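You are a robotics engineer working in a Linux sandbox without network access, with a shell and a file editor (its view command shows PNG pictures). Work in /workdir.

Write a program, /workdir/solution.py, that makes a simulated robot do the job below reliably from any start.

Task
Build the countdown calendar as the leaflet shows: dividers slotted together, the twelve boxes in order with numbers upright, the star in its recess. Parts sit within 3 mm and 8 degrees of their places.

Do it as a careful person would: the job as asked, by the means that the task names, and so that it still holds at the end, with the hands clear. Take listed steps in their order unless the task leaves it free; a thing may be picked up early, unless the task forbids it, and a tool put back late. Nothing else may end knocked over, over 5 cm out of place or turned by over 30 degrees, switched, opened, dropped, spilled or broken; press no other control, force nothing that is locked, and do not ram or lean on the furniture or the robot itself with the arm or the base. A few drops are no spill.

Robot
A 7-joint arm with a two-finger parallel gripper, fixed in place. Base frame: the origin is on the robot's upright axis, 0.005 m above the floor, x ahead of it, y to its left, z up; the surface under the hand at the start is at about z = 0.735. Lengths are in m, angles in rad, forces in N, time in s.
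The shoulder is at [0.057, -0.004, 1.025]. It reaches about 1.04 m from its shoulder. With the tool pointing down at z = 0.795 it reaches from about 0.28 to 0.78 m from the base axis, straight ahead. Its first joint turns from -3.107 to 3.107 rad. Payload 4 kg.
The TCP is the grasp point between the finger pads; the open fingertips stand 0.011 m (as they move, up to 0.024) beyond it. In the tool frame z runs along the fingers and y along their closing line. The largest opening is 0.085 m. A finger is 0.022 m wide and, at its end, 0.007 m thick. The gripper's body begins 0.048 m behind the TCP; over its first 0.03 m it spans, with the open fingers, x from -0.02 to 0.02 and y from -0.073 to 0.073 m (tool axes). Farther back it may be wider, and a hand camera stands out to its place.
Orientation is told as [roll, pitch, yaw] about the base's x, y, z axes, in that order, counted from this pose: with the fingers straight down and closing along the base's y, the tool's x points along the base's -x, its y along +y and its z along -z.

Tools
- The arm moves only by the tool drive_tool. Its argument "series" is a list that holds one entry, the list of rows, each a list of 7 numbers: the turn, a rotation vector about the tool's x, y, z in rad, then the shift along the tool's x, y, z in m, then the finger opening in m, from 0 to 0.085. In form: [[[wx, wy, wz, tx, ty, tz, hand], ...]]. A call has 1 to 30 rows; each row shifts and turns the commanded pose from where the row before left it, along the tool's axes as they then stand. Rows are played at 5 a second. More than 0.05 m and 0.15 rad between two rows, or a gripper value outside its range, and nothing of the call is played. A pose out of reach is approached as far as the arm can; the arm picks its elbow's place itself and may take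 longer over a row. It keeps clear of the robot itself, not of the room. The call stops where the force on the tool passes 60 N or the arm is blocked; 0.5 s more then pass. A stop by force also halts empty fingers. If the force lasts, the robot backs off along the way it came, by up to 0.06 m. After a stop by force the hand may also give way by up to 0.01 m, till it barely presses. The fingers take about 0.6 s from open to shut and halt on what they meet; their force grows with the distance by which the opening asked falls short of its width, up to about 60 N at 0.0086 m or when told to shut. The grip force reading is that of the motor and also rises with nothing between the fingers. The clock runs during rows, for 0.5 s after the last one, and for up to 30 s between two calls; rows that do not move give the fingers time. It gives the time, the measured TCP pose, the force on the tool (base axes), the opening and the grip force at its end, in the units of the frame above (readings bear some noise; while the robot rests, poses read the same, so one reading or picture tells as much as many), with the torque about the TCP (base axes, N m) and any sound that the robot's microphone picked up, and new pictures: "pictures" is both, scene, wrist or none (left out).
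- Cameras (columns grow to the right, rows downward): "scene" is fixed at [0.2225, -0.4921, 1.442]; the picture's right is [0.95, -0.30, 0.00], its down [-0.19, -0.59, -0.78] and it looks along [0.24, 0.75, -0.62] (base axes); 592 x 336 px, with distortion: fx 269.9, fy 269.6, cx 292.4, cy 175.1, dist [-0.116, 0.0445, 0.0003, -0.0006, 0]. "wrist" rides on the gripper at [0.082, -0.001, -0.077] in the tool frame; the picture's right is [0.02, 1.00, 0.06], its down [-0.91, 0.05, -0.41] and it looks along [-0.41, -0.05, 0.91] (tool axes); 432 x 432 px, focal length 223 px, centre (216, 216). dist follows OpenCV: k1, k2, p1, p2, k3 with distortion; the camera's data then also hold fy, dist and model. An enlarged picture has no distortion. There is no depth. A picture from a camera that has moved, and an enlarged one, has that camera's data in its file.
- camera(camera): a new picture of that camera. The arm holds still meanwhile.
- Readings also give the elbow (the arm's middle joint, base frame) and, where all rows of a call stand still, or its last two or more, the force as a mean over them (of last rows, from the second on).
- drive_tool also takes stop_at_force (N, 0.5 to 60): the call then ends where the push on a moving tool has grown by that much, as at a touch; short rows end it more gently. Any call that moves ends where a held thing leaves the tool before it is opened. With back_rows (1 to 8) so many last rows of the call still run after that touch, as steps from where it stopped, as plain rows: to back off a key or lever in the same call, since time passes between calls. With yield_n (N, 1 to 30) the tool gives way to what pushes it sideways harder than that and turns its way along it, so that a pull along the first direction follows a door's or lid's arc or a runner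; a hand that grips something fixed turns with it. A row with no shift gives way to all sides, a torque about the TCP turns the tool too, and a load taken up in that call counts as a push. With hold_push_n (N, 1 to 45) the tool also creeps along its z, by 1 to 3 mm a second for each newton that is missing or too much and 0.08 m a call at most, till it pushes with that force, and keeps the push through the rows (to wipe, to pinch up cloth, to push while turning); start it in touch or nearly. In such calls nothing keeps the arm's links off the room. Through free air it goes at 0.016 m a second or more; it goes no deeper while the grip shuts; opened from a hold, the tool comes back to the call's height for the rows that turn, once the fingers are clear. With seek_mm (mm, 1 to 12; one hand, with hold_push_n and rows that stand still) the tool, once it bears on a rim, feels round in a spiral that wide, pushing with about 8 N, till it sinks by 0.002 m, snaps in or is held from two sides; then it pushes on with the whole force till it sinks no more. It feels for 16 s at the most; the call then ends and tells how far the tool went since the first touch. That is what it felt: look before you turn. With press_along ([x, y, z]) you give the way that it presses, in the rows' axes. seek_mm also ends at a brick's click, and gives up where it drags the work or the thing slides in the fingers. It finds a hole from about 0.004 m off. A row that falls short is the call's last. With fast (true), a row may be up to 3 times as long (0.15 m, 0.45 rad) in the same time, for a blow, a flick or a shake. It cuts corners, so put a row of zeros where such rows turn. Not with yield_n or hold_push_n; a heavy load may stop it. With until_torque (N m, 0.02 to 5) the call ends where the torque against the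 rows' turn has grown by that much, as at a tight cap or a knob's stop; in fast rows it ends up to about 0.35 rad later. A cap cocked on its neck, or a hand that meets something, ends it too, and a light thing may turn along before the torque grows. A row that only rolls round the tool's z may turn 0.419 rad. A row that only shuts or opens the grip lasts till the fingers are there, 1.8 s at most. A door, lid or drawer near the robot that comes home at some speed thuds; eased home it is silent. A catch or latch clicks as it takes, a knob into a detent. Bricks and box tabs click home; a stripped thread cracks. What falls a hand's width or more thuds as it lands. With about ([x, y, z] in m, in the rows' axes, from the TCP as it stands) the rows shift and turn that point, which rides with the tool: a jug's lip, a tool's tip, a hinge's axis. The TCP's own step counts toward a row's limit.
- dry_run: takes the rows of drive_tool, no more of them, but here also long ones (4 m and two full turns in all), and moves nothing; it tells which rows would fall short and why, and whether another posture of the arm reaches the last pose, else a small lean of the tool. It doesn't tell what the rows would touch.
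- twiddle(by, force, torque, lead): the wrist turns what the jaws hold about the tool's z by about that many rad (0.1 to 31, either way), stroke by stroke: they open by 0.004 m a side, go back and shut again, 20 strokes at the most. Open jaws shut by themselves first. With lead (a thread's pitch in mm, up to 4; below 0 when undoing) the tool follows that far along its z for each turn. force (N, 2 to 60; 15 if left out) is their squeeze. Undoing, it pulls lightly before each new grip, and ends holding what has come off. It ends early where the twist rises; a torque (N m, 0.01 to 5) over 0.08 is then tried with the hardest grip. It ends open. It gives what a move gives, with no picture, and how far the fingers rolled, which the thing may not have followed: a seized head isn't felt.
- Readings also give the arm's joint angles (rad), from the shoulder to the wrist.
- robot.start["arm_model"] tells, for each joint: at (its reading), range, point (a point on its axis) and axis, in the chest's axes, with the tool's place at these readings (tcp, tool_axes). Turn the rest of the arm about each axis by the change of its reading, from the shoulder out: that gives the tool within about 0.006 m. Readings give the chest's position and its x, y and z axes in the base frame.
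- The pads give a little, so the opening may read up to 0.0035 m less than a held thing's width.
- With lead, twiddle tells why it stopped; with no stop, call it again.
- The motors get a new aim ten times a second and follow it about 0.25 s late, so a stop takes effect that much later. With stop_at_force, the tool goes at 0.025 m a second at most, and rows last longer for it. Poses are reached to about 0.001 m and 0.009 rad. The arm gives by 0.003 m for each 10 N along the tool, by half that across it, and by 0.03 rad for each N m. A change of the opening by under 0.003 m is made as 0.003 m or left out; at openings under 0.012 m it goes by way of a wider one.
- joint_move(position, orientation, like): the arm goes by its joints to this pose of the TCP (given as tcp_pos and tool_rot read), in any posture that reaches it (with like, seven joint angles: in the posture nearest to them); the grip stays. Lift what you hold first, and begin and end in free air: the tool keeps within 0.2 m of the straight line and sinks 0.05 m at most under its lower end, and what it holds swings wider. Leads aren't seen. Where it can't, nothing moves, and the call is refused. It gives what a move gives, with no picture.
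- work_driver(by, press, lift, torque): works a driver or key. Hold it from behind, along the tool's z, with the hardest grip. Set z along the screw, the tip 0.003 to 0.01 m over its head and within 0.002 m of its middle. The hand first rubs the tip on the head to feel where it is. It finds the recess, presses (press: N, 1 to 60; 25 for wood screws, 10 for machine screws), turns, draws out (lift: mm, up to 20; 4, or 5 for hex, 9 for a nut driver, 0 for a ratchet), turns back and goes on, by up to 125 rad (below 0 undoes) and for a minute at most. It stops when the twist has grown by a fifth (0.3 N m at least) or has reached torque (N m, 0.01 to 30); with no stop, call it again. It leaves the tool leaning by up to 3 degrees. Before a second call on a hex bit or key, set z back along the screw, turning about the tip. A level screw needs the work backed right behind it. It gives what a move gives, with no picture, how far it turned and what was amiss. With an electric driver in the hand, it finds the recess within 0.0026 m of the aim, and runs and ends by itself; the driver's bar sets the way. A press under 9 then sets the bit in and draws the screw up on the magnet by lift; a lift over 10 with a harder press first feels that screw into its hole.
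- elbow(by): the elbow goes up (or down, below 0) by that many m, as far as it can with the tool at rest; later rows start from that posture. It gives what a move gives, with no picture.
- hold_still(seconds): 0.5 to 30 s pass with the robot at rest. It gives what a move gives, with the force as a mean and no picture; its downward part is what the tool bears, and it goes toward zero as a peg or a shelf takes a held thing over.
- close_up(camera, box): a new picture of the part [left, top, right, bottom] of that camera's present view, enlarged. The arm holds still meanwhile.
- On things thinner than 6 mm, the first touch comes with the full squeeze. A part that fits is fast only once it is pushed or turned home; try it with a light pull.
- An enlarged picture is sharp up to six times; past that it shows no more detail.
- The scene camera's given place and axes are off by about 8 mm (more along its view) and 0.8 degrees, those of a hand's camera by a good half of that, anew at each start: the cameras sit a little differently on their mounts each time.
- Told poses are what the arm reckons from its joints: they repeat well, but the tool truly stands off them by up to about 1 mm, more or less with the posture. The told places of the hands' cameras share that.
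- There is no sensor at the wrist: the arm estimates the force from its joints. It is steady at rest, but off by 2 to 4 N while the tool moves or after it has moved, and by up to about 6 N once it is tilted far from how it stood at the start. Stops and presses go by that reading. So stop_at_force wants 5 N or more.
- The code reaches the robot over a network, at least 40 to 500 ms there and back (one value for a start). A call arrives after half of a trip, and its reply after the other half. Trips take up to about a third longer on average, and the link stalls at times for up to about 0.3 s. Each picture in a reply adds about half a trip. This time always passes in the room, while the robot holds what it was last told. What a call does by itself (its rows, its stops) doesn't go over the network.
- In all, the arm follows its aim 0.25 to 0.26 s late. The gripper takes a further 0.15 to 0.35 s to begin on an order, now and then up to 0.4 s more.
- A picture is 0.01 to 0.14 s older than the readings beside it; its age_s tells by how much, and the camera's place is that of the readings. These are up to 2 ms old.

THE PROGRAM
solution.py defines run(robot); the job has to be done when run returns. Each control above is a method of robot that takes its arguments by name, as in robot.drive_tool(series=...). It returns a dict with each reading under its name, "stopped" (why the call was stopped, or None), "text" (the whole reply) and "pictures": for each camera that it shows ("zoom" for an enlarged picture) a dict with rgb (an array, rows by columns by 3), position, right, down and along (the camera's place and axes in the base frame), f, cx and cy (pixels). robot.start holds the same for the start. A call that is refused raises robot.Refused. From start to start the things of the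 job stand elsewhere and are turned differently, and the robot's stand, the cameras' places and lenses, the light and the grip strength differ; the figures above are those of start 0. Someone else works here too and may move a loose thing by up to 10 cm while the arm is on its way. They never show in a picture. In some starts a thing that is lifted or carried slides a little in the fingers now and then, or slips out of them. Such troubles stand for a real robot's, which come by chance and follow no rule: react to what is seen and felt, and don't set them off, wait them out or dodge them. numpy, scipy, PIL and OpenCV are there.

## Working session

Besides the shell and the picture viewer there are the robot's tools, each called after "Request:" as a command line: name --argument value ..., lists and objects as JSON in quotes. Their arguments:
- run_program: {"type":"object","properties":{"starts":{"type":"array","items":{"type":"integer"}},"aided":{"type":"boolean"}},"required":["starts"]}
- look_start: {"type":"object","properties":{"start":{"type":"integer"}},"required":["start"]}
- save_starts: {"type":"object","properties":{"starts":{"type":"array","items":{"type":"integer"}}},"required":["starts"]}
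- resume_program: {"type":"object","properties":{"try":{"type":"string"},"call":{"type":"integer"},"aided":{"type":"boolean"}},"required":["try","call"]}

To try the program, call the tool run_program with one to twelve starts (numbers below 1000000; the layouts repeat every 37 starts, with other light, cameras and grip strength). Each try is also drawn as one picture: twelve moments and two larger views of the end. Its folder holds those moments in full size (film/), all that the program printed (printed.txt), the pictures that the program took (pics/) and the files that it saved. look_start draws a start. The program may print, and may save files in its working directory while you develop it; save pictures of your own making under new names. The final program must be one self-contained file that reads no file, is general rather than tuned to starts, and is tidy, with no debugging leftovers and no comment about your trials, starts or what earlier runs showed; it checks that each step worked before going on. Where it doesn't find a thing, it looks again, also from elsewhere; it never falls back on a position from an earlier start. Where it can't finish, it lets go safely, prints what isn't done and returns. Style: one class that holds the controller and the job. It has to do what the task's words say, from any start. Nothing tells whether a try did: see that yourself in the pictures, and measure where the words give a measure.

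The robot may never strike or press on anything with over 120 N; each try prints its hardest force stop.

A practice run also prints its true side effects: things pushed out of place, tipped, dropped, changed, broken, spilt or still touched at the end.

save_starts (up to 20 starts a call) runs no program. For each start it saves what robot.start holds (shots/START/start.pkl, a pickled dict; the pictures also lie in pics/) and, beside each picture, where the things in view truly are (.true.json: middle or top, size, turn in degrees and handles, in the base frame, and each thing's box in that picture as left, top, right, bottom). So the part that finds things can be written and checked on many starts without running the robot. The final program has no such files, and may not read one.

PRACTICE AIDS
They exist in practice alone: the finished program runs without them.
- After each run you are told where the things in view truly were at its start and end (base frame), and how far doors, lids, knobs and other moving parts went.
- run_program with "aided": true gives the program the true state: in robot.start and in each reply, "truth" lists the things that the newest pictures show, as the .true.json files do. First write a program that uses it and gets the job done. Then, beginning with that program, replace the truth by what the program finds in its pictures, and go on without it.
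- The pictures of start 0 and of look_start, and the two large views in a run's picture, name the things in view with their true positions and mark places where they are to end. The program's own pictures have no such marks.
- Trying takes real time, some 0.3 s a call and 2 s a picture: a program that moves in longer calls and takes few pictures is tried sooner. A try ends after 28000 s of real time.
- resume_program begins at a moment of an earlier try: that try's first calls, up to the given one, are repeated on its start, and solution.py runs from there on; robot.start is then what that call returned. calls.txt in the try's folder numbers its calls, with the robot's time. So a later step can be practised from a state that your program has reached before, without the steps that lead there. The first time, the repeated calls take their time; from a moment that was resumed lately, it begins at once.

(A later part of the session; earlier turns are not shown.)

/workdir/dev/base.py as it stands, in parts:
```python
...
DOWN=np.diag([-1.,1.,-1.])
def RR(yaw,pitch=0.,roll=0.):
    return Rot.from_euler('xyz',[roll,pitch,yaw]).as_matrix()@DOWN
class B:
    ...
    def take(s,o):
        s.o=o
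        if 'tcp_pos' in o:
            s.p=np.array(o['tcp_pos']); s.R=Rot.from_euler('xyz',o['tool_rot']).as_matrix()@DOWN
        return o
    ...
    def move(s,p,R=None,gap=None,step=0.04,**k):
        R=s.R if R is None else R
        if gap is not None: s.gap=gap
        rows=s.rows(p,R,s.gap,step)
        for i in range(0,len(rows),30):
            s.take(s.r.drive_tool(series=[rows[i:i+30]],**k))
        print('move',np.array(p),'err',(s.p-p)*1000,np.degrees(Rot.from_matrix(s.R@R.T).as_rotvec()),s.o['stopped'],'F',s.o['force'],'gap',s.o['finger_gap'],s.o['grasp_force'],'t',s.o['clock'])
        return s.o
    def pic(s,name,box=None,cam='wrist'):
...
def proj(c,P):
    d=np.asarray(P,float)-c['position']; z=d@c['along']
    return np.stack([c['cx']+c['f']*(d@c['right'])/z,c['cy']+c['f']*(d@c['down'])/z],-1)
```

Request:
run_program --starts '[0]' --aided true

```text
start 0: the program ran to its end; ended at 19 s after 35 calls; force stops 0; side effects: none; picture: runs/004_start0/film.png
truly, at the start (base frame, m): long divider middle [0.517, 0.401, 0.754], turned 96.0 degrees; long divider middle [0.603, 0.419, 0.754], turned 104.0 degrees; short divider middle [0.576, -0.029, 0.754], turned 98.0 degrees; short divider middle [0.612, -0.013, 0.754], turned 98.0 degrees; short divider middle [0.654, -0.006, 0.754], turned 94.0 degrees; green countdown box middle [0.456, 0.314, 0.76], turned -71.0 degrees; white countdown box middle [0.402, 0.18, 0.76], turned -125.0 degrees; gold countdown box middle [0.431, -0.067, 0.76], turned 112.0 degrees; pink countdown box middle [0.358, 0.377, 0.76], turned -42.0 degrees; blue countdown box middle [0.422, 0.031, 0.76], turned 29.0 degrees; red countdown box middle [0.545, -0.044, 0.76], turned -83.0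 degrees; teal countdown box middle [0.313, 0.398, 0.758], turned 37.0 degrees; cream countdown box middle [0.48, -0.214, 0.754], turned -13.0 degrees; yellow countdown box middle [0.53, 0.047, 0.76], turned 33.0 degrees; purple countdown box middle [0.451, 0.501, 0.76], turned 16.0 degrees; silver countdown box middle [0.449, 0.373, 0.76], turned 138.0 degrees
truly, at the end (base frame, m): long divider middle [0.517, 0.401, 0.754], turned 96.0 degrees; long divider middle [0.603, 0.419, 0.754], turned 104.0 degrees; short divider middle [0.576, -0.029, 0.754], turned 98.0 degrees; short divider middle [0.612, -0.013, 0.754], turned 98.0 degrees; short divider middle [0.654, -0.006, 0.754], turned 94.0 degrees; green countdown box middle [0.456, 0.314, 0.76], turned -71.0 degrees; white countdown box middle [0.402, 0.18, 0.76], turned -125.0 degrees; gold countdown box middle [0.431, -0.067, 0.76], turned 112.0 degrees; blue countdown box middle [0.422, 0.031, 0.76], turned 29.0 degrees; red countdown box middle [0.545, -0.044, 0.76], turned -83.0 degrees; cream countdown box middle [0.48, -0.214, 0.754], turned -13.0 degrees; yellow countdown box middle [0.53, 0.047, 0.76], turned 33.0 degrees; purple countdown box middle [0.451, 0.501, 0.76], turned 16.0 degrees; silver countdown box middle [0.449, 0.373, 0.76], turned 138.0 degrees; brown countdown box middle [0.716, -0.052, 0.758], turned 17.0 degrees; gold star middle [0.56, -0.162, 0.749], turned 145.0 degrees
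13, 0.398, 0.758], 'size': [0.037, 0.037, 0.039], 'yaw': 37.0, 'tilt': 10, 'foot_top_z': [0.734, 0.782]}, {'name': 'cream countdown box', 'centre': [0.48, -0.214, 0.754], 'size': [0.037, 0.037, 0.039], 'yaw': -13.0, 'tilt': 0, 'foot_top_z': [0.735, 0.774]}, {'name': 'yellow countdown box', 'centre': [0.53, 0.047, 0.76], 'size': [0.037, 0.037, 0.039], 'yaw': 33.0, 'tilt': 0, 'foot_top_z': [0.74, 0.78]}, {'name': 'purple countdown box', 'centre': [0.451, 0.501, 0.76], 'size': [0.037, 0.037, 0.039], 'yaw': 16.0, 'tilt': 0, 'foot_top_z': [0.74, 0.78]}, {'name': 'silver countdown box', 'centre': [0.449, 0.373, 0.76], 'size': [0.037, 0.037, 0.039], 'yaw': 138.0, 'tilt': 0, 'foot_top_z': [0.74, 0.78]}]
move [0.58 0.2  1.05] err [ 0.   0.5 -0.1] [-0.0259  0.1699  0.1146] None F [-0.6, -2.2, -1.2] gap 0.0853 0.0 t 1.9
clock: 1.9
tcp_pos: [0.58, 0.2005, 1.0499]
tool_rot: [0.0, -0.447, 0.152]
force: [-0.6, -2.2, -1.2]
wrist_torque: [0.24, -0.35, 0.06]
finger_gap: 0.0853
grasp_force: 0.0
joint angles: [-0.26, 0.525, -1.1, 1.548, 0.815, 1.045, 2.283]
elbow: [0.257, -0.0621, 1.392]
joints allow a turn about the tool's z of: [5.934, -1.047]
chest position: [0.0, 0.0001, 1.0248]
chest axes: [[1.0, 0.0001, 0.0], [-0.0001, 1.0, 0.0], [0.0, 0.0, 1.0]]
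taken dict_keys(['stopped', 'text', 'taken', 'truth', 'pictures'])
1.44 times; it has an f, cx and cy of its own {'position': array([0.4729, 0.1838, 1.0834]), 'right': array([-0.1423,  0.9877, -0.0662]), 'down': array([0.6283, 0.1418, 0.7649]), 'along': array([ 0.7649,  0.0672, -0.6406]), 'f': 320.5, 'cx': 216.0, 'cy': 282.2, 'age_s': 0.032, 'tcp': array([0.58  , 0.2005, 1.0499]), 'R': array([[-0.8914, -0.1514,  0.4273],
       [-0.1365,  0.9885,  0.0655],
       [-0.4323,  0.    , -0.9017]]), 'box': [66, 20, 366, 320]} (432, 432, 3)
move [0.5733 0.1843 0.8563] err [ 0.1415 -0.0403 -0.3558] [ 0.1214 -0.1605  0.0107] None F [-0.4, -1.9, 2.6] gap 0.0853 0.1 t 6.5
move [ 0.6433 -0.0157  0.8563] err [-0.1585 -0.2403  1.2442] [ 0.1098 -0.0466 -0.104 ] None F [-2.0, 0.3, -0.7] gap 0.0853 0.1 t 8.9
move [0.5933 0.4143 0.8563] err [  19.8415 -174.1403   -1.2558] [-0.1505 -0.0726  0.0127] None F [-0.6, -1.6, 1.1] gap 0.0853 0.0 t 11.8
move [ 0.5933 -0.1557  0.8563] err [ 0.2415 -1.1403  0.1442] [ 0.0057 -0.057  -0.0573] None F [-1.5, 1.0, -1.0] gap 0.0853 0.0 t 15.3
move [0.4633 0.0343 0.8563] err [-0.1585  0.6597  0.6442] [-0.1098  0.0465  0.1041] None F [-1.3, -0.8, 0.2] gap 0.0853 0.0 t 17.9
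(432, 432, 3)
(432, 432, 3)
(335, 592, 3)
```

```bash
cd /workdir/runs/004_start0; ls . pics film; cat calls.txt | cut -c1-200
```

```text
.:
box.pkl
box.png
boxz.pkl
boxz.png
boxzz.pkl
boxzz.png
calls.txt
film
film.png
full.pkl
full.png
leaf.pkl
leaf.png
leafz.pkl
leafz.png
leafz00.pkl
leafz00.png
leafz01.pkl
leafz01.png
leafz02.pkl
leafz02.png
leafz10.pkl
leafz10.png
leafz11.pkl
leafz11.png
leafz12.pkl
leafz12.png
leafz20.pkl
leafz20.png
leafz21.pkl
leafz21.png
leafz22.pkl
leafz22.png
long.pkl
long.png
longz.pkl
longz.png
longzz.pkl
longzz.png
pics
printed.txt
scenez.pkl
scenez.png
short.pkl
short.png
shortz.pkl
shortz.png
shortzz.pkl
shortzz.png
solution.py
star.pkl
star.png
starz.pkl
starz.png
starzz.pkl
starzz.png
tray.pkl
tray.png
trayz.pkl
trayz.png
trayzz.pkl
trayzz.png
wide.pkl
wide.png

film:
00_0s.png
01_0s.png
02_6s.png
03_6s.png
04_6s.png
05_12s.png
06_12s.png
07_18s.png
08_18s.png
09_18s.png
10_19s.png
11_19s.png

pics:
000_scene.json
000_scene.png
000_wrist.json
000_wrist.png
002_wrist.json
002_wrist.png
003_zoom.json
003_zoom.png
004_zoom.json
004_zoom.png
005_zoom.json
005_zoom.png
006_zoom.json
006_zoom.png
007_zoom.json
007_zoom.png
008_zoom.json
008_zoom.png
009_zoom.json
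009_zoom.png
010_zoom.json
010_zoom.png
011_zoom.json
011_zoom.png
012_zoom.json
012_zoom.png
015_wrist.json
015_wrist.png
016_zoom.json
016_zoom.png
017_zoom.json
017_zoom.png
019_wrist.json
019_wrist.png
020_zoom.json
020_zoom.png
021_zoom.json
021_zoom.png
024_wrist.json
024_wrist.png
025_zoom.json
025_zoom.png
026_zoom.json
026_zoom.png
028_wrist.json
028_wrist.png
029_zoom.json
029_zoom.png
030_zoom.json
030_zoom.png
033_wrist.json
033_wrist.png
034_zoom.json
034_zoom.png
035_zoom.json
035_zoom.png
036_zoom.json
036_zoom.png
037_zoom.json
037_zoom.png
038_zoom.json
038_zoom.png
1 1.9 s drive_tool
2 2.2 s camera
3 2.4 s close_up
4 2.6 s close_up
5 2.8 s close_up
6 3.0 s close_up
7 3.2 s close_up
8 3.4 s close_up
9 3.6 s close_up
10 3.8 s close_up
11 4.0 s close_up
12 4.2 s close_up
13 6.5 s drive_tool
14 6.6 s camera
15 6.8 s close_up
16 7.0 s close_up
17 8.9 s drive_tool
18 9.1 s camera
19 9.2 s close_up
20 9.4 s close_up
21 11.8 s drive_tool
22 11.9 s camera
23 12.1 s close_up
24 12.3 s close_up
25 15.3 s drive_tool
26 15.5 s camera
27 15.7 s close_up
28 15.9 s close_up
29 17.9 s drive_tool
30 18.1 s camera
31 18.3 s close_up
32 18.4 s close_up
33 18.6 s close_up
34 18.8 s close_up
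35 19.0 s close_up
```

View /workdir/runs/004_start0/film.png

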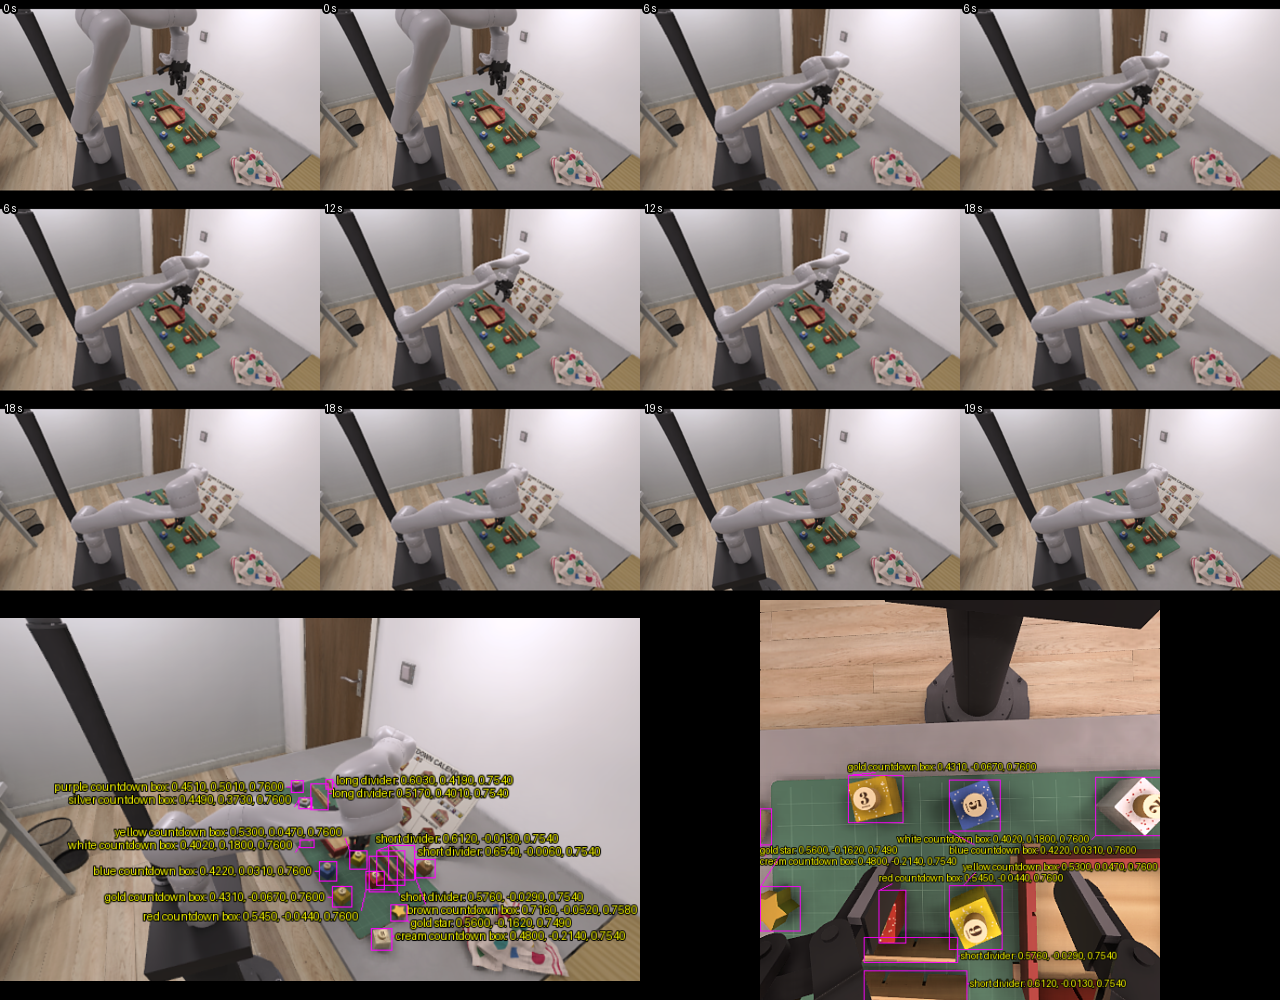

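```bash
cd /workdir; cat > dev/mont.py <<'E'
import sys,cv2,numpy as np
def mont(ims,cols,out,scale=1):
    h=max(i.shape[0] for i in ims); w=max(i.shape[1] for i in ims)
    rows=(len(ims)+cols-1)//cols
    M=np.zeros((rows*h,cols*w,3),np.uint8)
    for k,i in enumerate(ims):
        if i.ndim==2: i=np.dstack([i]*3)
        M[k//cols*h:k//cols*h+i.shape[0],k%cols*w:k%cols*w+i.shape[1]]=i
    if scale!=1: M=cv2.resize(M,None,fx=scale,fy=scale,interpolation=cv2.INTER_AREA if scale<1 else cv2.INTER_CUBIC)
    cv2.imwrite(out,M)
if __name__=='__main__':
    cols=int(sys.argv[1]); rot=sys.argv[2]=='r'; sc=float(sys.argv[3])
    ims=[cv2.imread(f) for f in sys.argv[4:]]
    if rot: ims=[i[::-1,::-1] for i in ims]
    mont(ims,cols,'/workdir/view/m.png',sc)
E
cd runs/004_start0; python3 ../../dev/mont.py 3 r 1 leaf.png leafz.png leafz22.png leafz21.png leafz20.png leafz12.png leafz11.png leafz10.png leafz01.png; cp ../../view/m.png ../../view/m2.png;  python3 ../../dev/mont.py 3 r 1 tray.png trayz.png short.png shortz.png shortzz.png starz.png starzz.png boxz.png boxzz.png
```

```text
(no output)
```

View /workdir/view/m2.png

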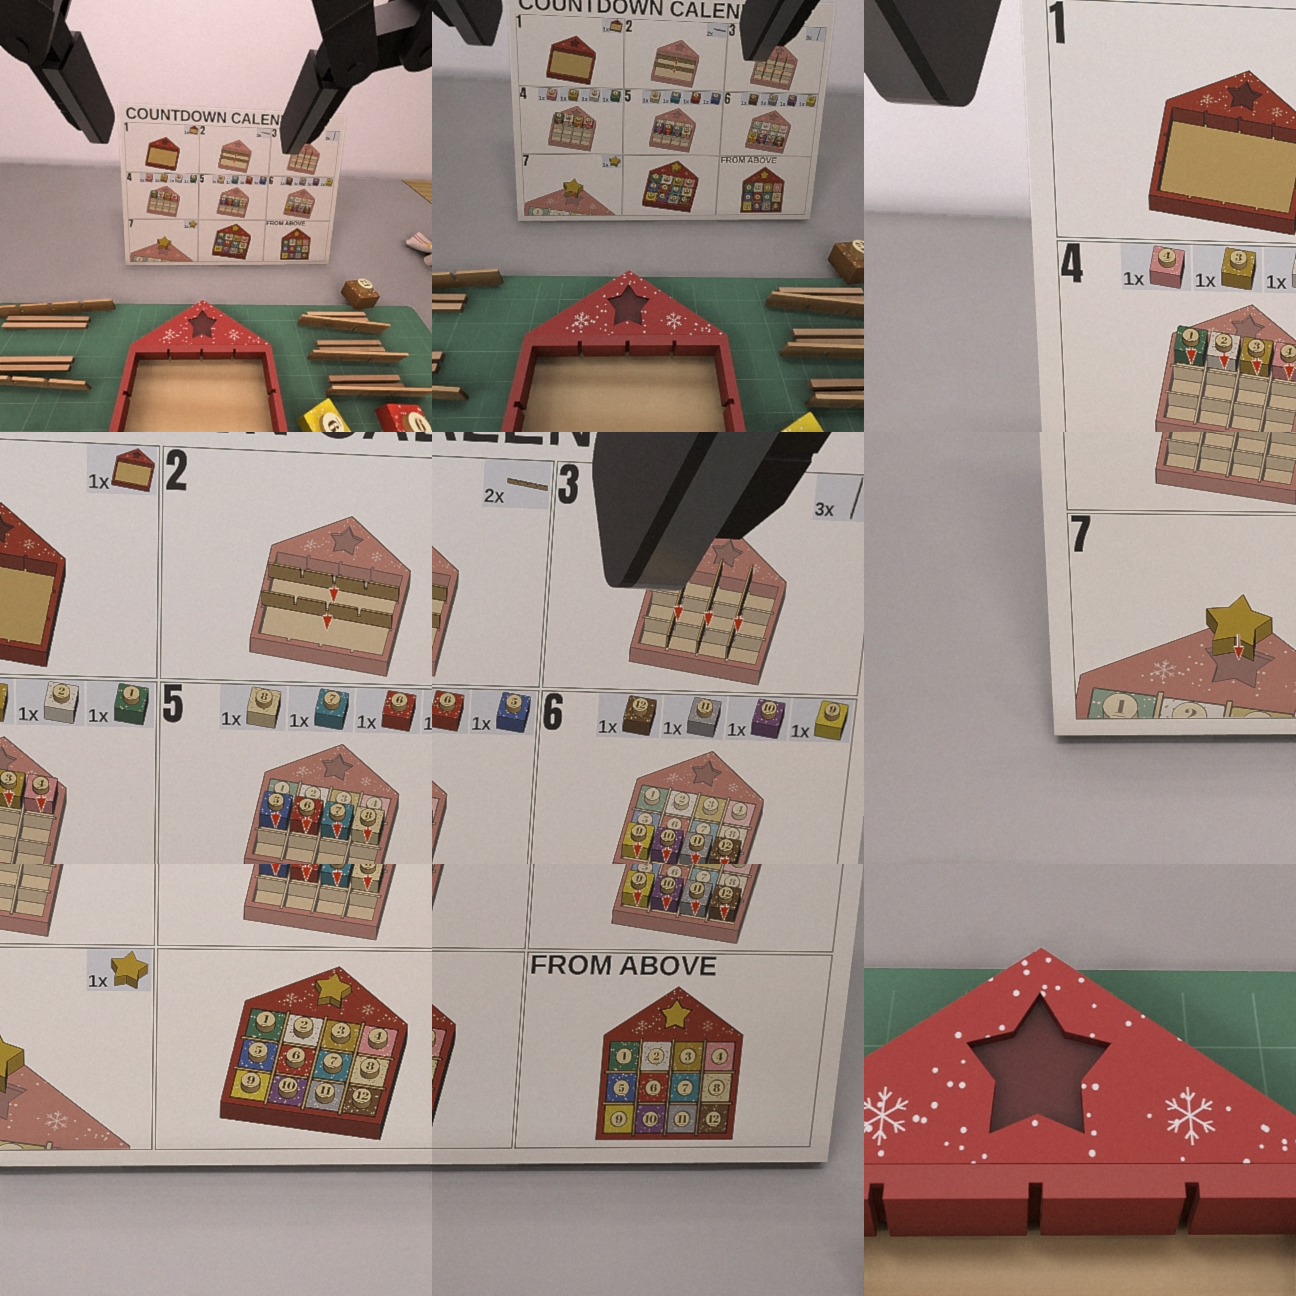

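View /workdir/view/m.png

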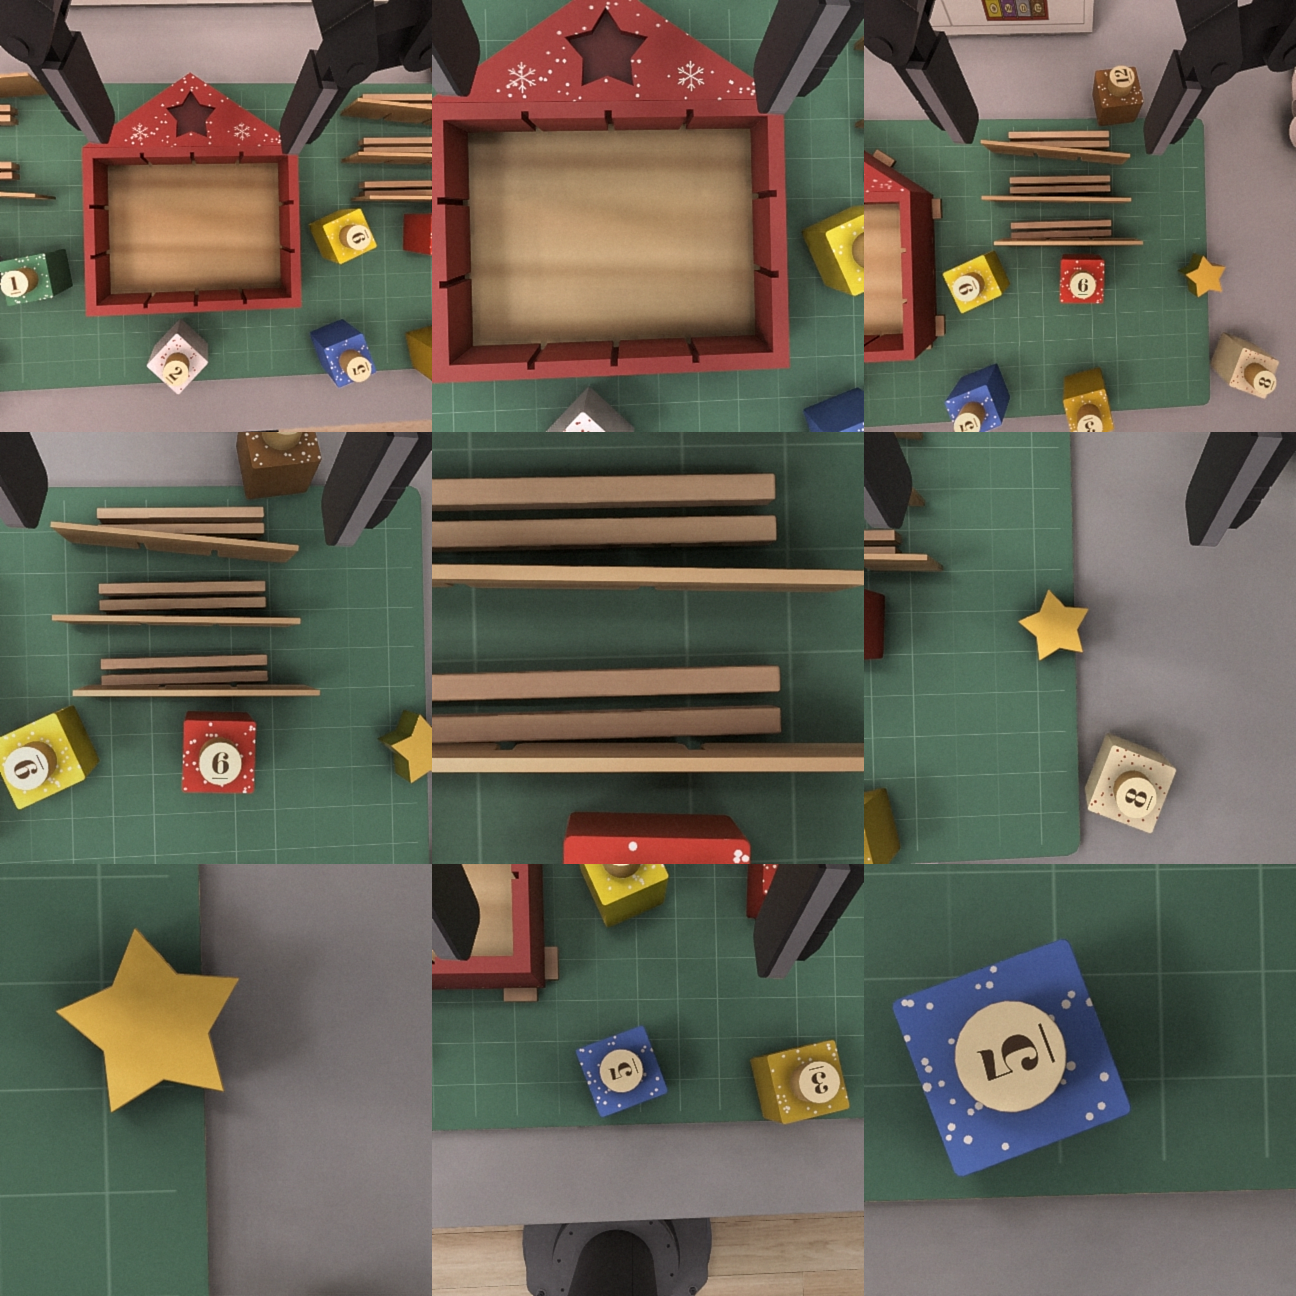

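```bash
cd /workdir
cat dev/base.py > solution.py; cat >> solution.py <<'E'
import time
def run(robot):
    t0=time.time()
    b=B(robot)
    b.move([0.5,0.18,0.9],RR(-0.5))
    print(b.o['text'],b.o.keys())
    def step(row,n=1):
        p=b.p;R=b.R
        b.take(robot.drive_tool(series=[[list(row)+[0.085]]*n]))
        print(row,n,R.T@(b.p-p)*1000,b.o['tool_rot'],b.o['force'])
    for i in range(2): step([0,0,0,0,0,0])
    for ax in (3,4,5):
        for sg in (1,1,1,1,-1,-1,-1,-1):
            r=[0]*6; r[ax]=sg*0.0003; step(r)
    for sg in (1,1,1,1,-1,-1,-1,-1): step([0,0,sg*0.003,0,0,0])
    o=robot.dry_run(series=[[[0,0,0,-0.4,0,0,0.085]]]); print(o)
    o=robot.dry_run(series=[[[0,0,0,-0.1,0,0,0.085]]]); print(o)
    o=robot.dry_run(series=[[[0,0,-3,0,0,0,0.085]]]); print(o)
    print('time',time.time()-t0)
    w=robot.start['pictures']['wrist']; R0=Rot.from_euler('xyz',robot.start['tool_rot']).as_matrix()@DOWN
    cp=R0.T@(w['position']-robot.start['tcp_pos']); Rc=R0.T@np.stack([w['right'],w['down'],w['along']],1)
    def view(name,P,yaw,pitch,dist,rad,extra=(),up=0.2):
        R=RR(yaw,pitch); d=Rc@np.array([0,-up,1]); d/=np.linalg.norm(d)
        b.move(np.array(P)-R@(cp+d*dist),R)
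        q=b.o['joint angles']; print(q)
        c=dict(position=b.p+b.R@cp,right=b.R@Rc[:,0],down=b.R@Rc[:,1],along=b.R@Rc[:,2],f=w['f'],cx=216,cy=216)
        for k,(Q,r) in enumerate([(P,rad),*extra]):
            u=proj(c,Q); h=int(np.clip(r*w['f']/((Q-c['position'])@c['along']),36,216)); u=np.clip(u.round(),h,432-h)
            p=b.pic(f'{name}_{k}',[u[0]-h,u[1]-h,u[0]+h,u[1]+h]); p['q']=q; pickle.dump(p,open(f'{name}_{k}.pkl','wb'))
    T=np.array([0.55,0.18,0.77])
    k=0
    for yaw,pitch,dist in [(0,0,.25),(0,0,.4),(-0.8,0,.25),(-1.4,0,.25),(-1.4,-0.5,.25),(-1.4,0.6,.25),(-2.2,0,.25),(-3,0,.25),(-3,0.6,.25),(-3.8,0,.25),(-4.5,0,.25),(-4.5,-0.4,.25),(-5.3,0,.25)]:
        view(f'tray{k:02d}',T,yaw,pitch,dist,0.125,[(np.array([0.635,0.195,0.77]),0.03)] if k in(0,3,5,7,8,10) else []); k+=1
    k=0
    for yaw,pitch in [(-4.5,0.6),(-3,0.7),(-3,0.2),(-1.4,-0.3),(-0.3,-0.5)]:
        view(f'parts{k:02d}',np.array([0.58,-0.03,0.76]),yaw,pitch,0.25,0.085,[(np.array([0.53,0.047,0.76]),0.035),(np.array([0.56,-0.162,0.75]),0.03),(np.array([0.545,-0.044,0.76]),0.03)]); k+=1
    k=0
    for yaw,pitch in [(0,-0.5),(-1.4,0),(-3,0.7)]:
        view(f'long{k:02d}',np.array([0.517,0.401,0.76]),yaw,pitch,0.25,0.1); k+=1
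    print('time',time.time()-t0)
E
```

```text
(no output)
```

Request:
run_program --starts '[0]'

```text
start 0: the program ran to its end; ended at 92 s after 101 calls; force stops 0; side effects: none; picture: runs/005_start0/film.png
truly, at the start (base frame, m): long divider middle [0.517, 0.401, 0.754], turned 96.0 degrees; long divider middle [0.603, 0.419, 0.754], turned 104.0 degrees; short divider middle [0.576, -0.029, 0.754], turned 98.0 degrees; short divider middle [0.612, -0.013, 0.754], turned 98.0 degrees; short divider middle [0.654, -0.006, 0.754], turned 94.0 degrees; green countdown box middle [0.456, 0.314, 0.76], turned -71.0 degrees; white countdown box middle [0.402, 0.18, 0.76], turned -125.0 degrees; gold countdown box middle [0.431, -0.067, 0.76], turned 112.0 degrees; pink countdown box middle [0.358, 0.377, 0.76], turned -42.0 degrees; blue countdown box middle [0.422, 0.031, 0.76], turned 29.0 degrees; red countdown box middle [0.545, -0.044, 0.76], turned -83.0 degrees; teal countdown box middle [0.313, 0.398, 0.758], turned 37.0 degrees; cream countdown box middle [0.48, -0.214, 0.754], turned -13.0 degrees; yellow countdown box middle [0.53, 0.047, 0.76], turned 33.0 degrees; purple countdown box middle [0.451, 0.501, 0.76], turned 16.0 degrees; silver countdown box middle [0.449, 0.373, 0.76], turned 138.0 degrees
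truly, at the end (base frame, m): long divider middle [0.517, 0.401, 0.754], turned 96.0 degrees; long divider middle [0.603, 0.419, 0.754], turned 104.0 degrees; short divider middle [0.576, -0.029, 0.754], turned 98.0 degrees; short divider middle [0.612, -0.013, 0.754], turned 98.0 degrees; short divider middle [0.654, -0.006, 0.754], turned 94.0 degrees; green countdown box middle [0.456, 0.314, 0.76], turned -71.0 degrees; white countdown box middle [0.402, 0.18, 0.76], turned -125.0 degrees; gold countdown box middle [0.431, -0.067, 0.76], turned 112.0 degrees; pink countdown box middle [0.358, 0.377, 0.76], turned -42.0 degrees; blue countdown box middle [0.422, 0.031, 0.76], turned 29.0 degrees; red countdown box middle [0.545, -0.044, 0.76], turned -83.0 degrees; teal countdown box middle [0.313, 0.398, 0.758], turned 37.0 degrees; cream countdown box middle [0.48, -0.214, 0.754], turned -13.0 degrees; yellow countdown box middle [0.53, 0.047, 0.76], turned 33.0 degrees; purple countdown box middle [0.451, 0.501, 0.76], turned 16.0 degrees; silver countdown box middle [0.449, 0.373, 0.76], turned 138.0 degrees
 -0.    ] None F [-0.2, -0.4, -1.3] gap 0.0853 0.0 t 50.0
[0.161, 0.548, -0.274, 1.504, 0.157, 1.108, -0.325]
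move [0.4373 0.1491 0.8918] err [-0.3105 -0.0557 -0.3342] [-0.049   0.3403  0.1719] None F [0.7, -0.9, -0.1] gap 0.0853 0.0 t 53.1
[1.325, 0.356, 1.002, 2.468, 0.887, -0.171, -1.218]
move [0.5197 0.1848 0.936 ] err [-0.1192 -0.9988  0.0877] [ 0.1358 -0.1054 -0.1825] None F [0.3, 0.2, -1.2] gap 0.0853 0.0 t 56.4
[0.298, 0.538, -0.124, 1.503, 0.07, 1.101, -1.1]
move [0.5299 0.2032 0.936 ] err [ 0.6685  0.6223 -0.0123] [ 0.0042 -0.2921 -0.0678] None F [-1.2, -0.4, -1.0] gap 0.0853 0.0 t 58.4
[0.443, 0.569, 0.059, 1.442, -0.031, 1.127, -1.74]
move [0.544  0.1379 0.9334] err [0.1936 0.9926 0.4221] [0.0783 0.179  0.2857] None F [-1.1, 0.6, 1.0] gap 0.0853 0.1 t 60.0
[-0.021, 0.604, -0.096, 1.48, -0.375, 1.155, -1.244]
move [0.5526 0.2105 0.936 ] err [ 0.8552 -1.1444 -0.5123] [-0.2385 -0.0471 -0.2968] None F [-1.2, -0.9, 1.4] gap 0.0853 0.0 t 62.2
[0.557, 0.63, 0.271, 1.347, -0.166, 1.187, -2.438]
move [0.5412 0.0802 0.8818] err [-0.3619 -0.0183 -0.4342] [0.1171 0.2681 0.2863] None F [-0.7, -0.8, 1.0] gap 0.0853 0.0 t 64.7
[0.703, 0.719, 0.314, 1.59, 0.433, 1.052, -2.054]
move [ 0.4558 -0.0626  0.8697] err [18.1576 30.879   3.4481] [  0.5636   1.1363 -18.8809] None F [-2.4, -0.2, -1.0] gap 0.0853 0.2 t 69.6
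[-0.422, 0.422, -0.548, 2.527, 2.473, 0.552, -2.63]
move [ 0.5233 -0.053   0.9174] err [-0.4398 -0.4425 -0.1614] [-0.     -0.      0.2865] None F [-0.5, 0.5, -0.4] gap 0.0853 0.1 t 73.0
[0.346, 0.442, 0.693, 1.864, 2.634, -0.803, -2.386]
move [ 0.5905 -0.0045  0.9265] err [0.7553 0.7626 0.1566] [-0.0942 -0.1274  0.1486] None F [-1.7, -1.6, 0.3] gap 0.0853 0.2 t 76.8
[0.684, 0.763, 0.949, 1.457, 2.8, -1.114, -1.175]
move [0.5309 0.0006 0.9186] err [-0.5598  0.4786  0.02  ] [ 0.2401 -0.0745  0.0228] None F [0.0, -1.0, -0.6] gap 0.0853 0.0 t 79.8
[0.796, 0.379, 0.862, 2.143, 2.677, -0.288, 0.075]
move [0.461  0.4157 0.9186] err [ 2.5947 -0.5318  1.12  ] [ 0.001   0.2292 -0.5157] None F [-2.2, -0.3, 0.0] gap 0.0853 0.1 t 84.2
[1.641, 0.806, 1.096, 1.628, 2.641, -0.745, -0.529]
move [0.5361 0.377  0.926 ] err [-0.0874  0.3922 -0.0123] [ 0.0493 -0.2822  0.2292] None F [-1.5, 0.1, 1.0] gap 0.0853 0.0 t 87.3
[1.108, 0.991, 1.147, 1.058, 2.274, -1.534, -1.587]
move [0.3928 0.3684 0.8697] err [ 5.6576 -0.321   2.3481] [-1.4766  1.1872  3.3933] None F [-1.2, -0.3, -0.6] gap 0.0853 0.1 t 91.6
[1.937, 0.855, 1.22, 2.129, 1.97, -0.293, -2.929]
time 60.4473512172699
```

```bash
cd /workdir; head -60 runs/005*/printed.txt | cut -c1-700
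```

```text
move [0.5  0.18 0.9 ] err [-0.5 -0.1 -0.6] [-0.0957  0.1831 -0.1144] None F [-0.5, -1.7, -0.1] gap 0.0853 0.0 t 1.9
clock: 1.9
tcp_pos: [0.4995, 0.1799, 0.8994]
tool_rot: [-0.003, 0.002, -0.502]
force: [-0.5, -1.7, -0.1]
wrist_torque: [0.22, -0.19, 0.0]
finger_gap: 0.0853
grasp_force: 0.0
joint angles: [-0.134, 0.714, -0.876, 1.607, 0.595, 1.112, 1.744]
elbow: [0.328, -0.0441, 1.346]
joints allow a turn about the tool's z of: [6.283, -1.745]
chest position: [0.0, 0.0001, 1.0248]
chest axes: [[1.0, 0.0001, 0.0], [-0.0001, 1.0, 0.0], [0.0, 0.0, 1.0]] dict_keys(['stopped', 'text', 'clock', 'tcp_pos', 'tool_rot', 'force', 'wrist_torque', 'finger_gap', 'grasp_force', 'joint angles', 'elbow', "joints allow a turn about the tool's z of", 'chest position', 'chest axes', 'pictures'])
[0, 0, 0, 0, 0, 0] 1 [-0.2538  0.3669 -0.3016] [-0.002, 0.002, -0.501] [0.0, -1.7, 0.0]
[0, 0, 0, 0, 0, 0] 1 [-0.0478 -0.0879 -0.0999] [-0.002, 0.002, -0.501] [0.0, -1.8, 0.0]
[0, 0, 0, 0.0003, 0, 0] 1 [0.0478 0.0879 0.0999] [-0.002, 0.002, -0.501] [-0.2, -1.7, 0.2]
[0, 0, 0, 0.0003, 0, 0] 1 [-0.048  -0.0877  0.0001] [-0.002, 0.002, -0.501] [0.0, -1.6, 0.1]
[0, 0, 0, 0.0003, 0, 0] 1 [ 0.894  -0.0336 -0.0981] [-0.002, 0.002, -0.501] [0.7, -2.0, -0.5]
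[0, 0, 0, 0.0003, 0, 0] 1 [-0.0877  0.048  -0.0003] [-0.002, 0.002, -0.501] [1.0, -1.7, -0.5]
[0, 0, 0, -0.0003, 0, 0] 1 [-0.0002  0.0002  0.1   ] [-0.002, 0.002, -0.501] [0.9, -1.9, -0.3]
[0, 0, 0, -0.0003, 0, 0] 1 [ 0.0002 -0.0002 -0.1   ] [-0.002, 0.002, -0.501] [0.8, -1.7, -0.6]
[0, 0, 0, -0.0003, 0, 0] 1 [-0.8934  0.033  -0.2019] [-0.002, 0.002, -0.501] [0.2, -1.8, -1.2]
[0, 0, 0, -0.0003, 0, 0] 1 [0.1355 0.0399 0.1002] [-0.002, 0.002, -0.501] [0.2, -1.9, -1.2]
[0, 0, 0, 0, 0.0003, 0] 1 [ 0.0002 -0.0002 -0.1   ] [-0.002, 0.002, -0.501] [-0.1, -1.6, -1.3]
[0, 0, 0, 0, 0.0003, 0] 1 [-0.048  -0.0877  0.0001] [-0.002, 0.002, -0.501] [0.1, -1.7, -1.2]
[0, 0, 0, 0, 0.0003, 0] 1 [0.1289 1.0698 0.2981] [-0.002, 0.002, -0.501] [0.2, -1.2, -1.0]
[0, 0, 0, 0, 0.0003, 0] 1 [-0.0482 -0.0875  0.1001] [-0.002, 0.002, -0.501] [0.3, -1.2, -0.6]
[0, 0, 0, 0, -0.0003, 0] 1 [ 0.0002 -0.0002 -0.1   ] [-0.002, 0.002, -0.501] [0.4, -1.1, -0.7]
[0, 0, 0, 0, -0.0003, 0] 1 [0. 0. 0.] [-0.002, 0.002, -0.501] [0.3, -1.2, -0.8]
[0, 0, 0, 0, -0.0003, 0] 1 [-0.2567 -0.8857 -0.0987] [-0.002, 0.002, -0.501] [1.1, -0.2, -0.8]
[0, 0, 0, 0, -0.0003, 0] 1 [ 0.048   0.0877 -0.0001] [-0.002, 0.002, -0.501] [0.9, -0.5, -0.7]
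[0, 0, 0, 0, 0, 0.0003] 1 [0. 0. 0.] [-0.002, 0.002, -0.501] [1.1, -0.4, -0.5]
[0, 0, 0, 0, 0, 0.0003] 1 [0. 0. 0.] [-0.002, 0.002, -0.501] [1.0, -0.4, -0.8]
[0, 0, 0, 0, 0, 0.0003] 1 [ 0.1734 -0.0941  1.0005] [-0.002, 0.002, -0.501] [0.7, -0.1, -0.3]
[0, 0, 0, 0, 0, 0.0003] 1 [ 0.0002 -0.0002 -0.1   ] [-0.002, 0.002, -0.501] [0.8, -0.1, -0.1]
[0, 0, 0, 0, 0, -0.0003] 1 [-0.048  -0.0877  0.0001] [-0.002, 0.002, -0.501] [0.8, -0.3, -0.2]
[0, 0, 0, 0, 0, -0.0003] 1 [-0.1341 -0.0413 -0.8002] [-0.002, 0.002, -0.501] [0.6, 0.1, -0.6]
[0, 0, 0, 0, 0, -0.0003] 1 [0. 0. 0.] [-0.002, 0.002, -0.501] [0.6, -0.1, -0.8]
[0, 0, 0, 0, 0, -0.0003] 1 [0. 0. 0.] [-0.002, 0.002, -0.501] [0.7, 0.0, -0.7]
[0, 0, 0.003, 0, 0, 0] 1 [0. 0. 0.] [-0.002, 0.002, -0.501] [0.6, 0.1, -0.7]
[0, 0, 0.003, 0, 0, 0] 1 [0. 0. 0.] [-0.002, 0.002, -0.501] [0.7, 0.0, -0.7]
[0, 0, 0.003, 0, 0, 0] 1 [ 0.048   0.0877 -0.0001] [-0.002, 0.002, -0.51] [1.0, -0.1, -0.3]
[0, 0, 0.003, 0, 0, 0] 1 [-0.0488 -0.0873  0.0001] [-0.002, 0.002, -0.51] [0.9, -0.1, -0.3]
[0, 0, -0.003, 0, 0, 0] 1 [ 0.0488  0.0873 -0.0001] [-0.002, 0.002, -0.51] [1.1, -0.2, -0.4]
[0, 0, -0.003, 0, 0, 0] 1 [-0.0488 -0.0873  0.0001] [-0.002, 0.002, -0.51] [1.0, -0.2, -0.2]
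[0, 0, -0.003, 0, 0, 0] 1 [ 0.0002 -0.0002 -0.1   ] [-0.002, 0.002, -0.501] [1.6, 0.2, -0.2]
[0, 0, -0.003, 0, 0, 0] 1 [-0.0004  0.0004  0.2   ] [-0.002, 0.002, -0.501] [1.6, 0.1, -0.1]
{'stopped': None, 'text': 'would fall short: row 1 (row 1: joint 4 at its end (1 is at the shoulder); short by 0.09 m and 0.0 rad; no clear posture reaches the last pose from here; it does with the tool turned by [0.14, -0.506, 0.0] rad about the base axes)', 'would fall short': 'row 1 (row 1: joint 4 at its end (1 is at the shoulder); short by 0.09 m and 0.0 rad; no clear posture reaches the last pose from here; it does with the tool turned by [0.14, -0.506, 0.0] rad about the base axes)', 'pictures': {}}
{'stopped': None, 'text': 'every row is in reach', 'every row is in reach': '', 'pictures': {}}
{'stopped': None, 'text': 'would fall short: row 1 (row 1: joint 6, 7 at its end (1 is at the shoulder); short by 0.001 m and 1.117 rad; another posture of the arm reaches the last pose)', 'would fall short': 'row 1 (row 1: joint 6, 7 at its end (1 is at the shoulder); short by 0.001 m and 1.117 rad; another posture of the arm reaches the last pose)', 'pictures': {}}
time 16.959537744522095
move [0.5769 0.1947 0.936 ] err [-0.6873  0.4682 -0.0123] [0.1718 0.1148 0.1144] None F [-2.3, 1.0, -0.5] gap 0.0853 0.0 t 32.5
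[-0.094, 0.857, -0.97, 1.251, 0.686, 1.368, 2.313]
move [0.5435 0.2034 1.082 ] err [ 0.48   -0.1519  0.1003] [-0.0575 -0.1718 -0.1147] None F [-2.4, 0.5, -0.8] gap 0.0853 0.1 t 35.0
[-0.045, 0.702, -1.038, 1.018, 0.599, 1.693, 2.354]
move [0.5793 0.171  0.936 ] err [-0.1005 -0.176   1.1877] [-0.1645 -0.1596 -0.0573] None F [-0.2, -0.7, -1.8] gap 0.0853 0.1 t 37.8
[-0.079, 0.78, -0.792, 1.278, 0.55, 1.3, 1.632]
move [0.5691 0.156  0.936 ] err [ 0.0126  0.5922 -0.5123] [-0.2258 -0.0394  0.2292] None F [-1.1, 0.1, -0.9] gap 0.0853 0.1 t 39.9
[-0.063, 0.717, -0.675, 1.339, 0.452, 1.241, 1.11]
move [0.555  0.2377 0.9286] err [0.2998 0.1161 0.62  ] [ 0.1835  0.2867 -0.3087] None F [-0.6, -1.0, 0.6] gap 0.0853 0.1 t 41.8
```

```bash
cd /workdir/runs/005_start0; python3 ../../dev/mont.py 4 r 1 tray04_0.png tray05_0.png tray05_1.png tray08_0.png parts00_0.png parts01_0.png parts04_0.png long00_0.png parts00_1.png parts04_1.png parts04_2.png parts01_2.png
```

```text
(no output)
```

View /workdir/view/m.png

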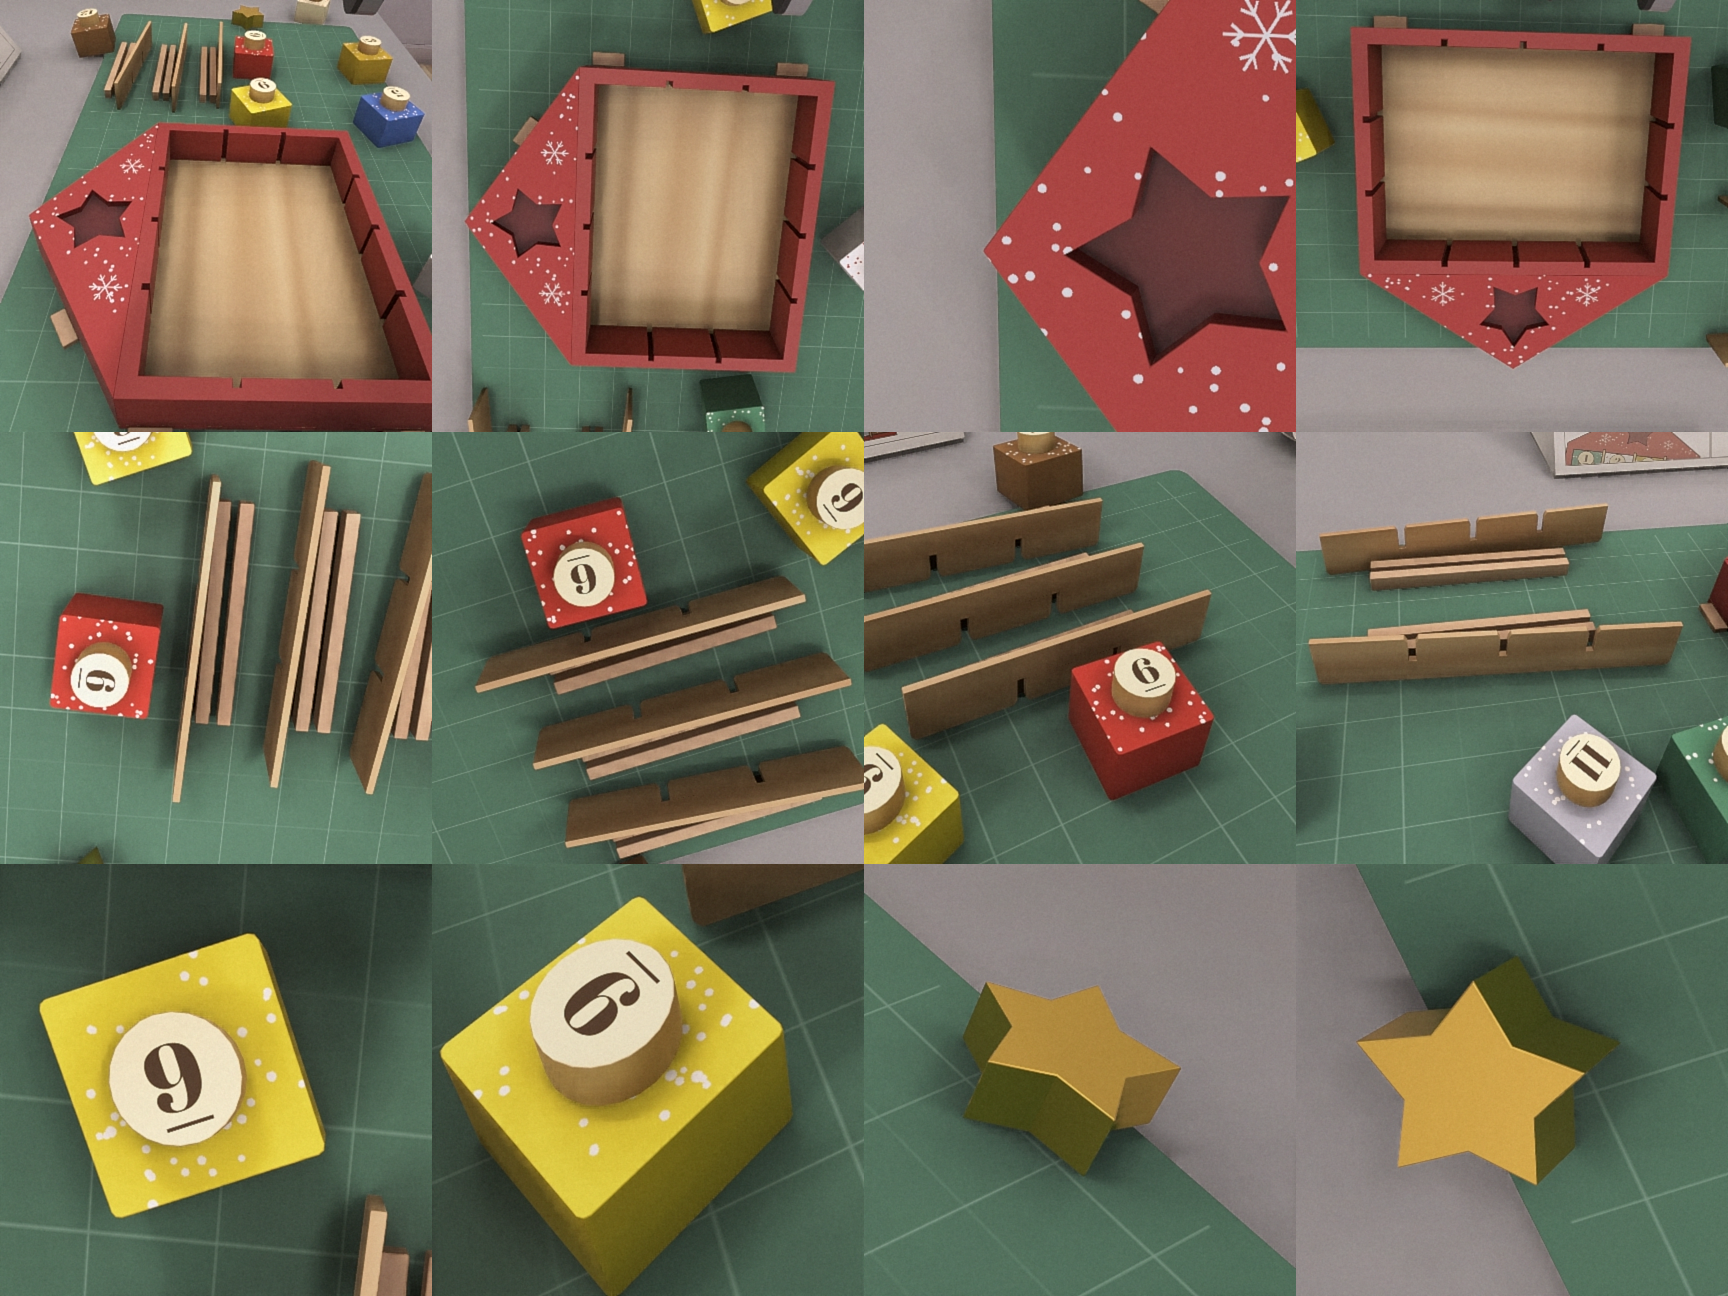

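```bash
cd /workdir
cat > dev/geo1.py <<'E'
import pickle,glob,cv2,numpy as np,sys
sys.path.insert(0,'dev')
from mont import mont
from base import *
def rect(c,O,U,V,n,res):
    g=(np.arange(n)-(n-1)/2)*res; X,Y=np.meshgrid(g,-g)
    uv=proj(c,O+X[...,None]*U+Y[...,None]*V)-0.5
    return cv2.remap(c['rgb'],uv[...,0].astype('f'),uv[...,1].astype('f'),cv2.INTER_CUBIC)
if __name__=='__main__':
    ims=[]
    for k in (0,3,7,10):
        c=pickle.load(open(f'runs/005_start0/tray{k:02d}_0.pkl','rb')); print(c['box'],c['f'],c['cx'],c['cy'])
        ims.append(rect(c,np.array([0.55,0.18,0.773]),np.array([0,-1,0]),np.array([1,0,0]),500,0.0005)[:,:,::-1])
    mont(ims,2,'view/m.png')
E
python3 dev/geo1.py
```

```text
[np.float64(102.0), np.float64(59.0), np.float64(328.0), np.float64(285.0)] 425.5 217.9 300.1
[np.float64(103.0), np.float64(58.0), np.float64(329.0), np.float64(284.0)] 425.5 216.0 302.0
[np.float64(104.0), np.float64(58.0), np.float64(330.0), np.float64(284.0)] 425.5 214.1 302.0
[np.float64(104.0), np.float64(58.0), np.float64(330.0), np.float64(284.0)] 425.5 214.1 302.0
```

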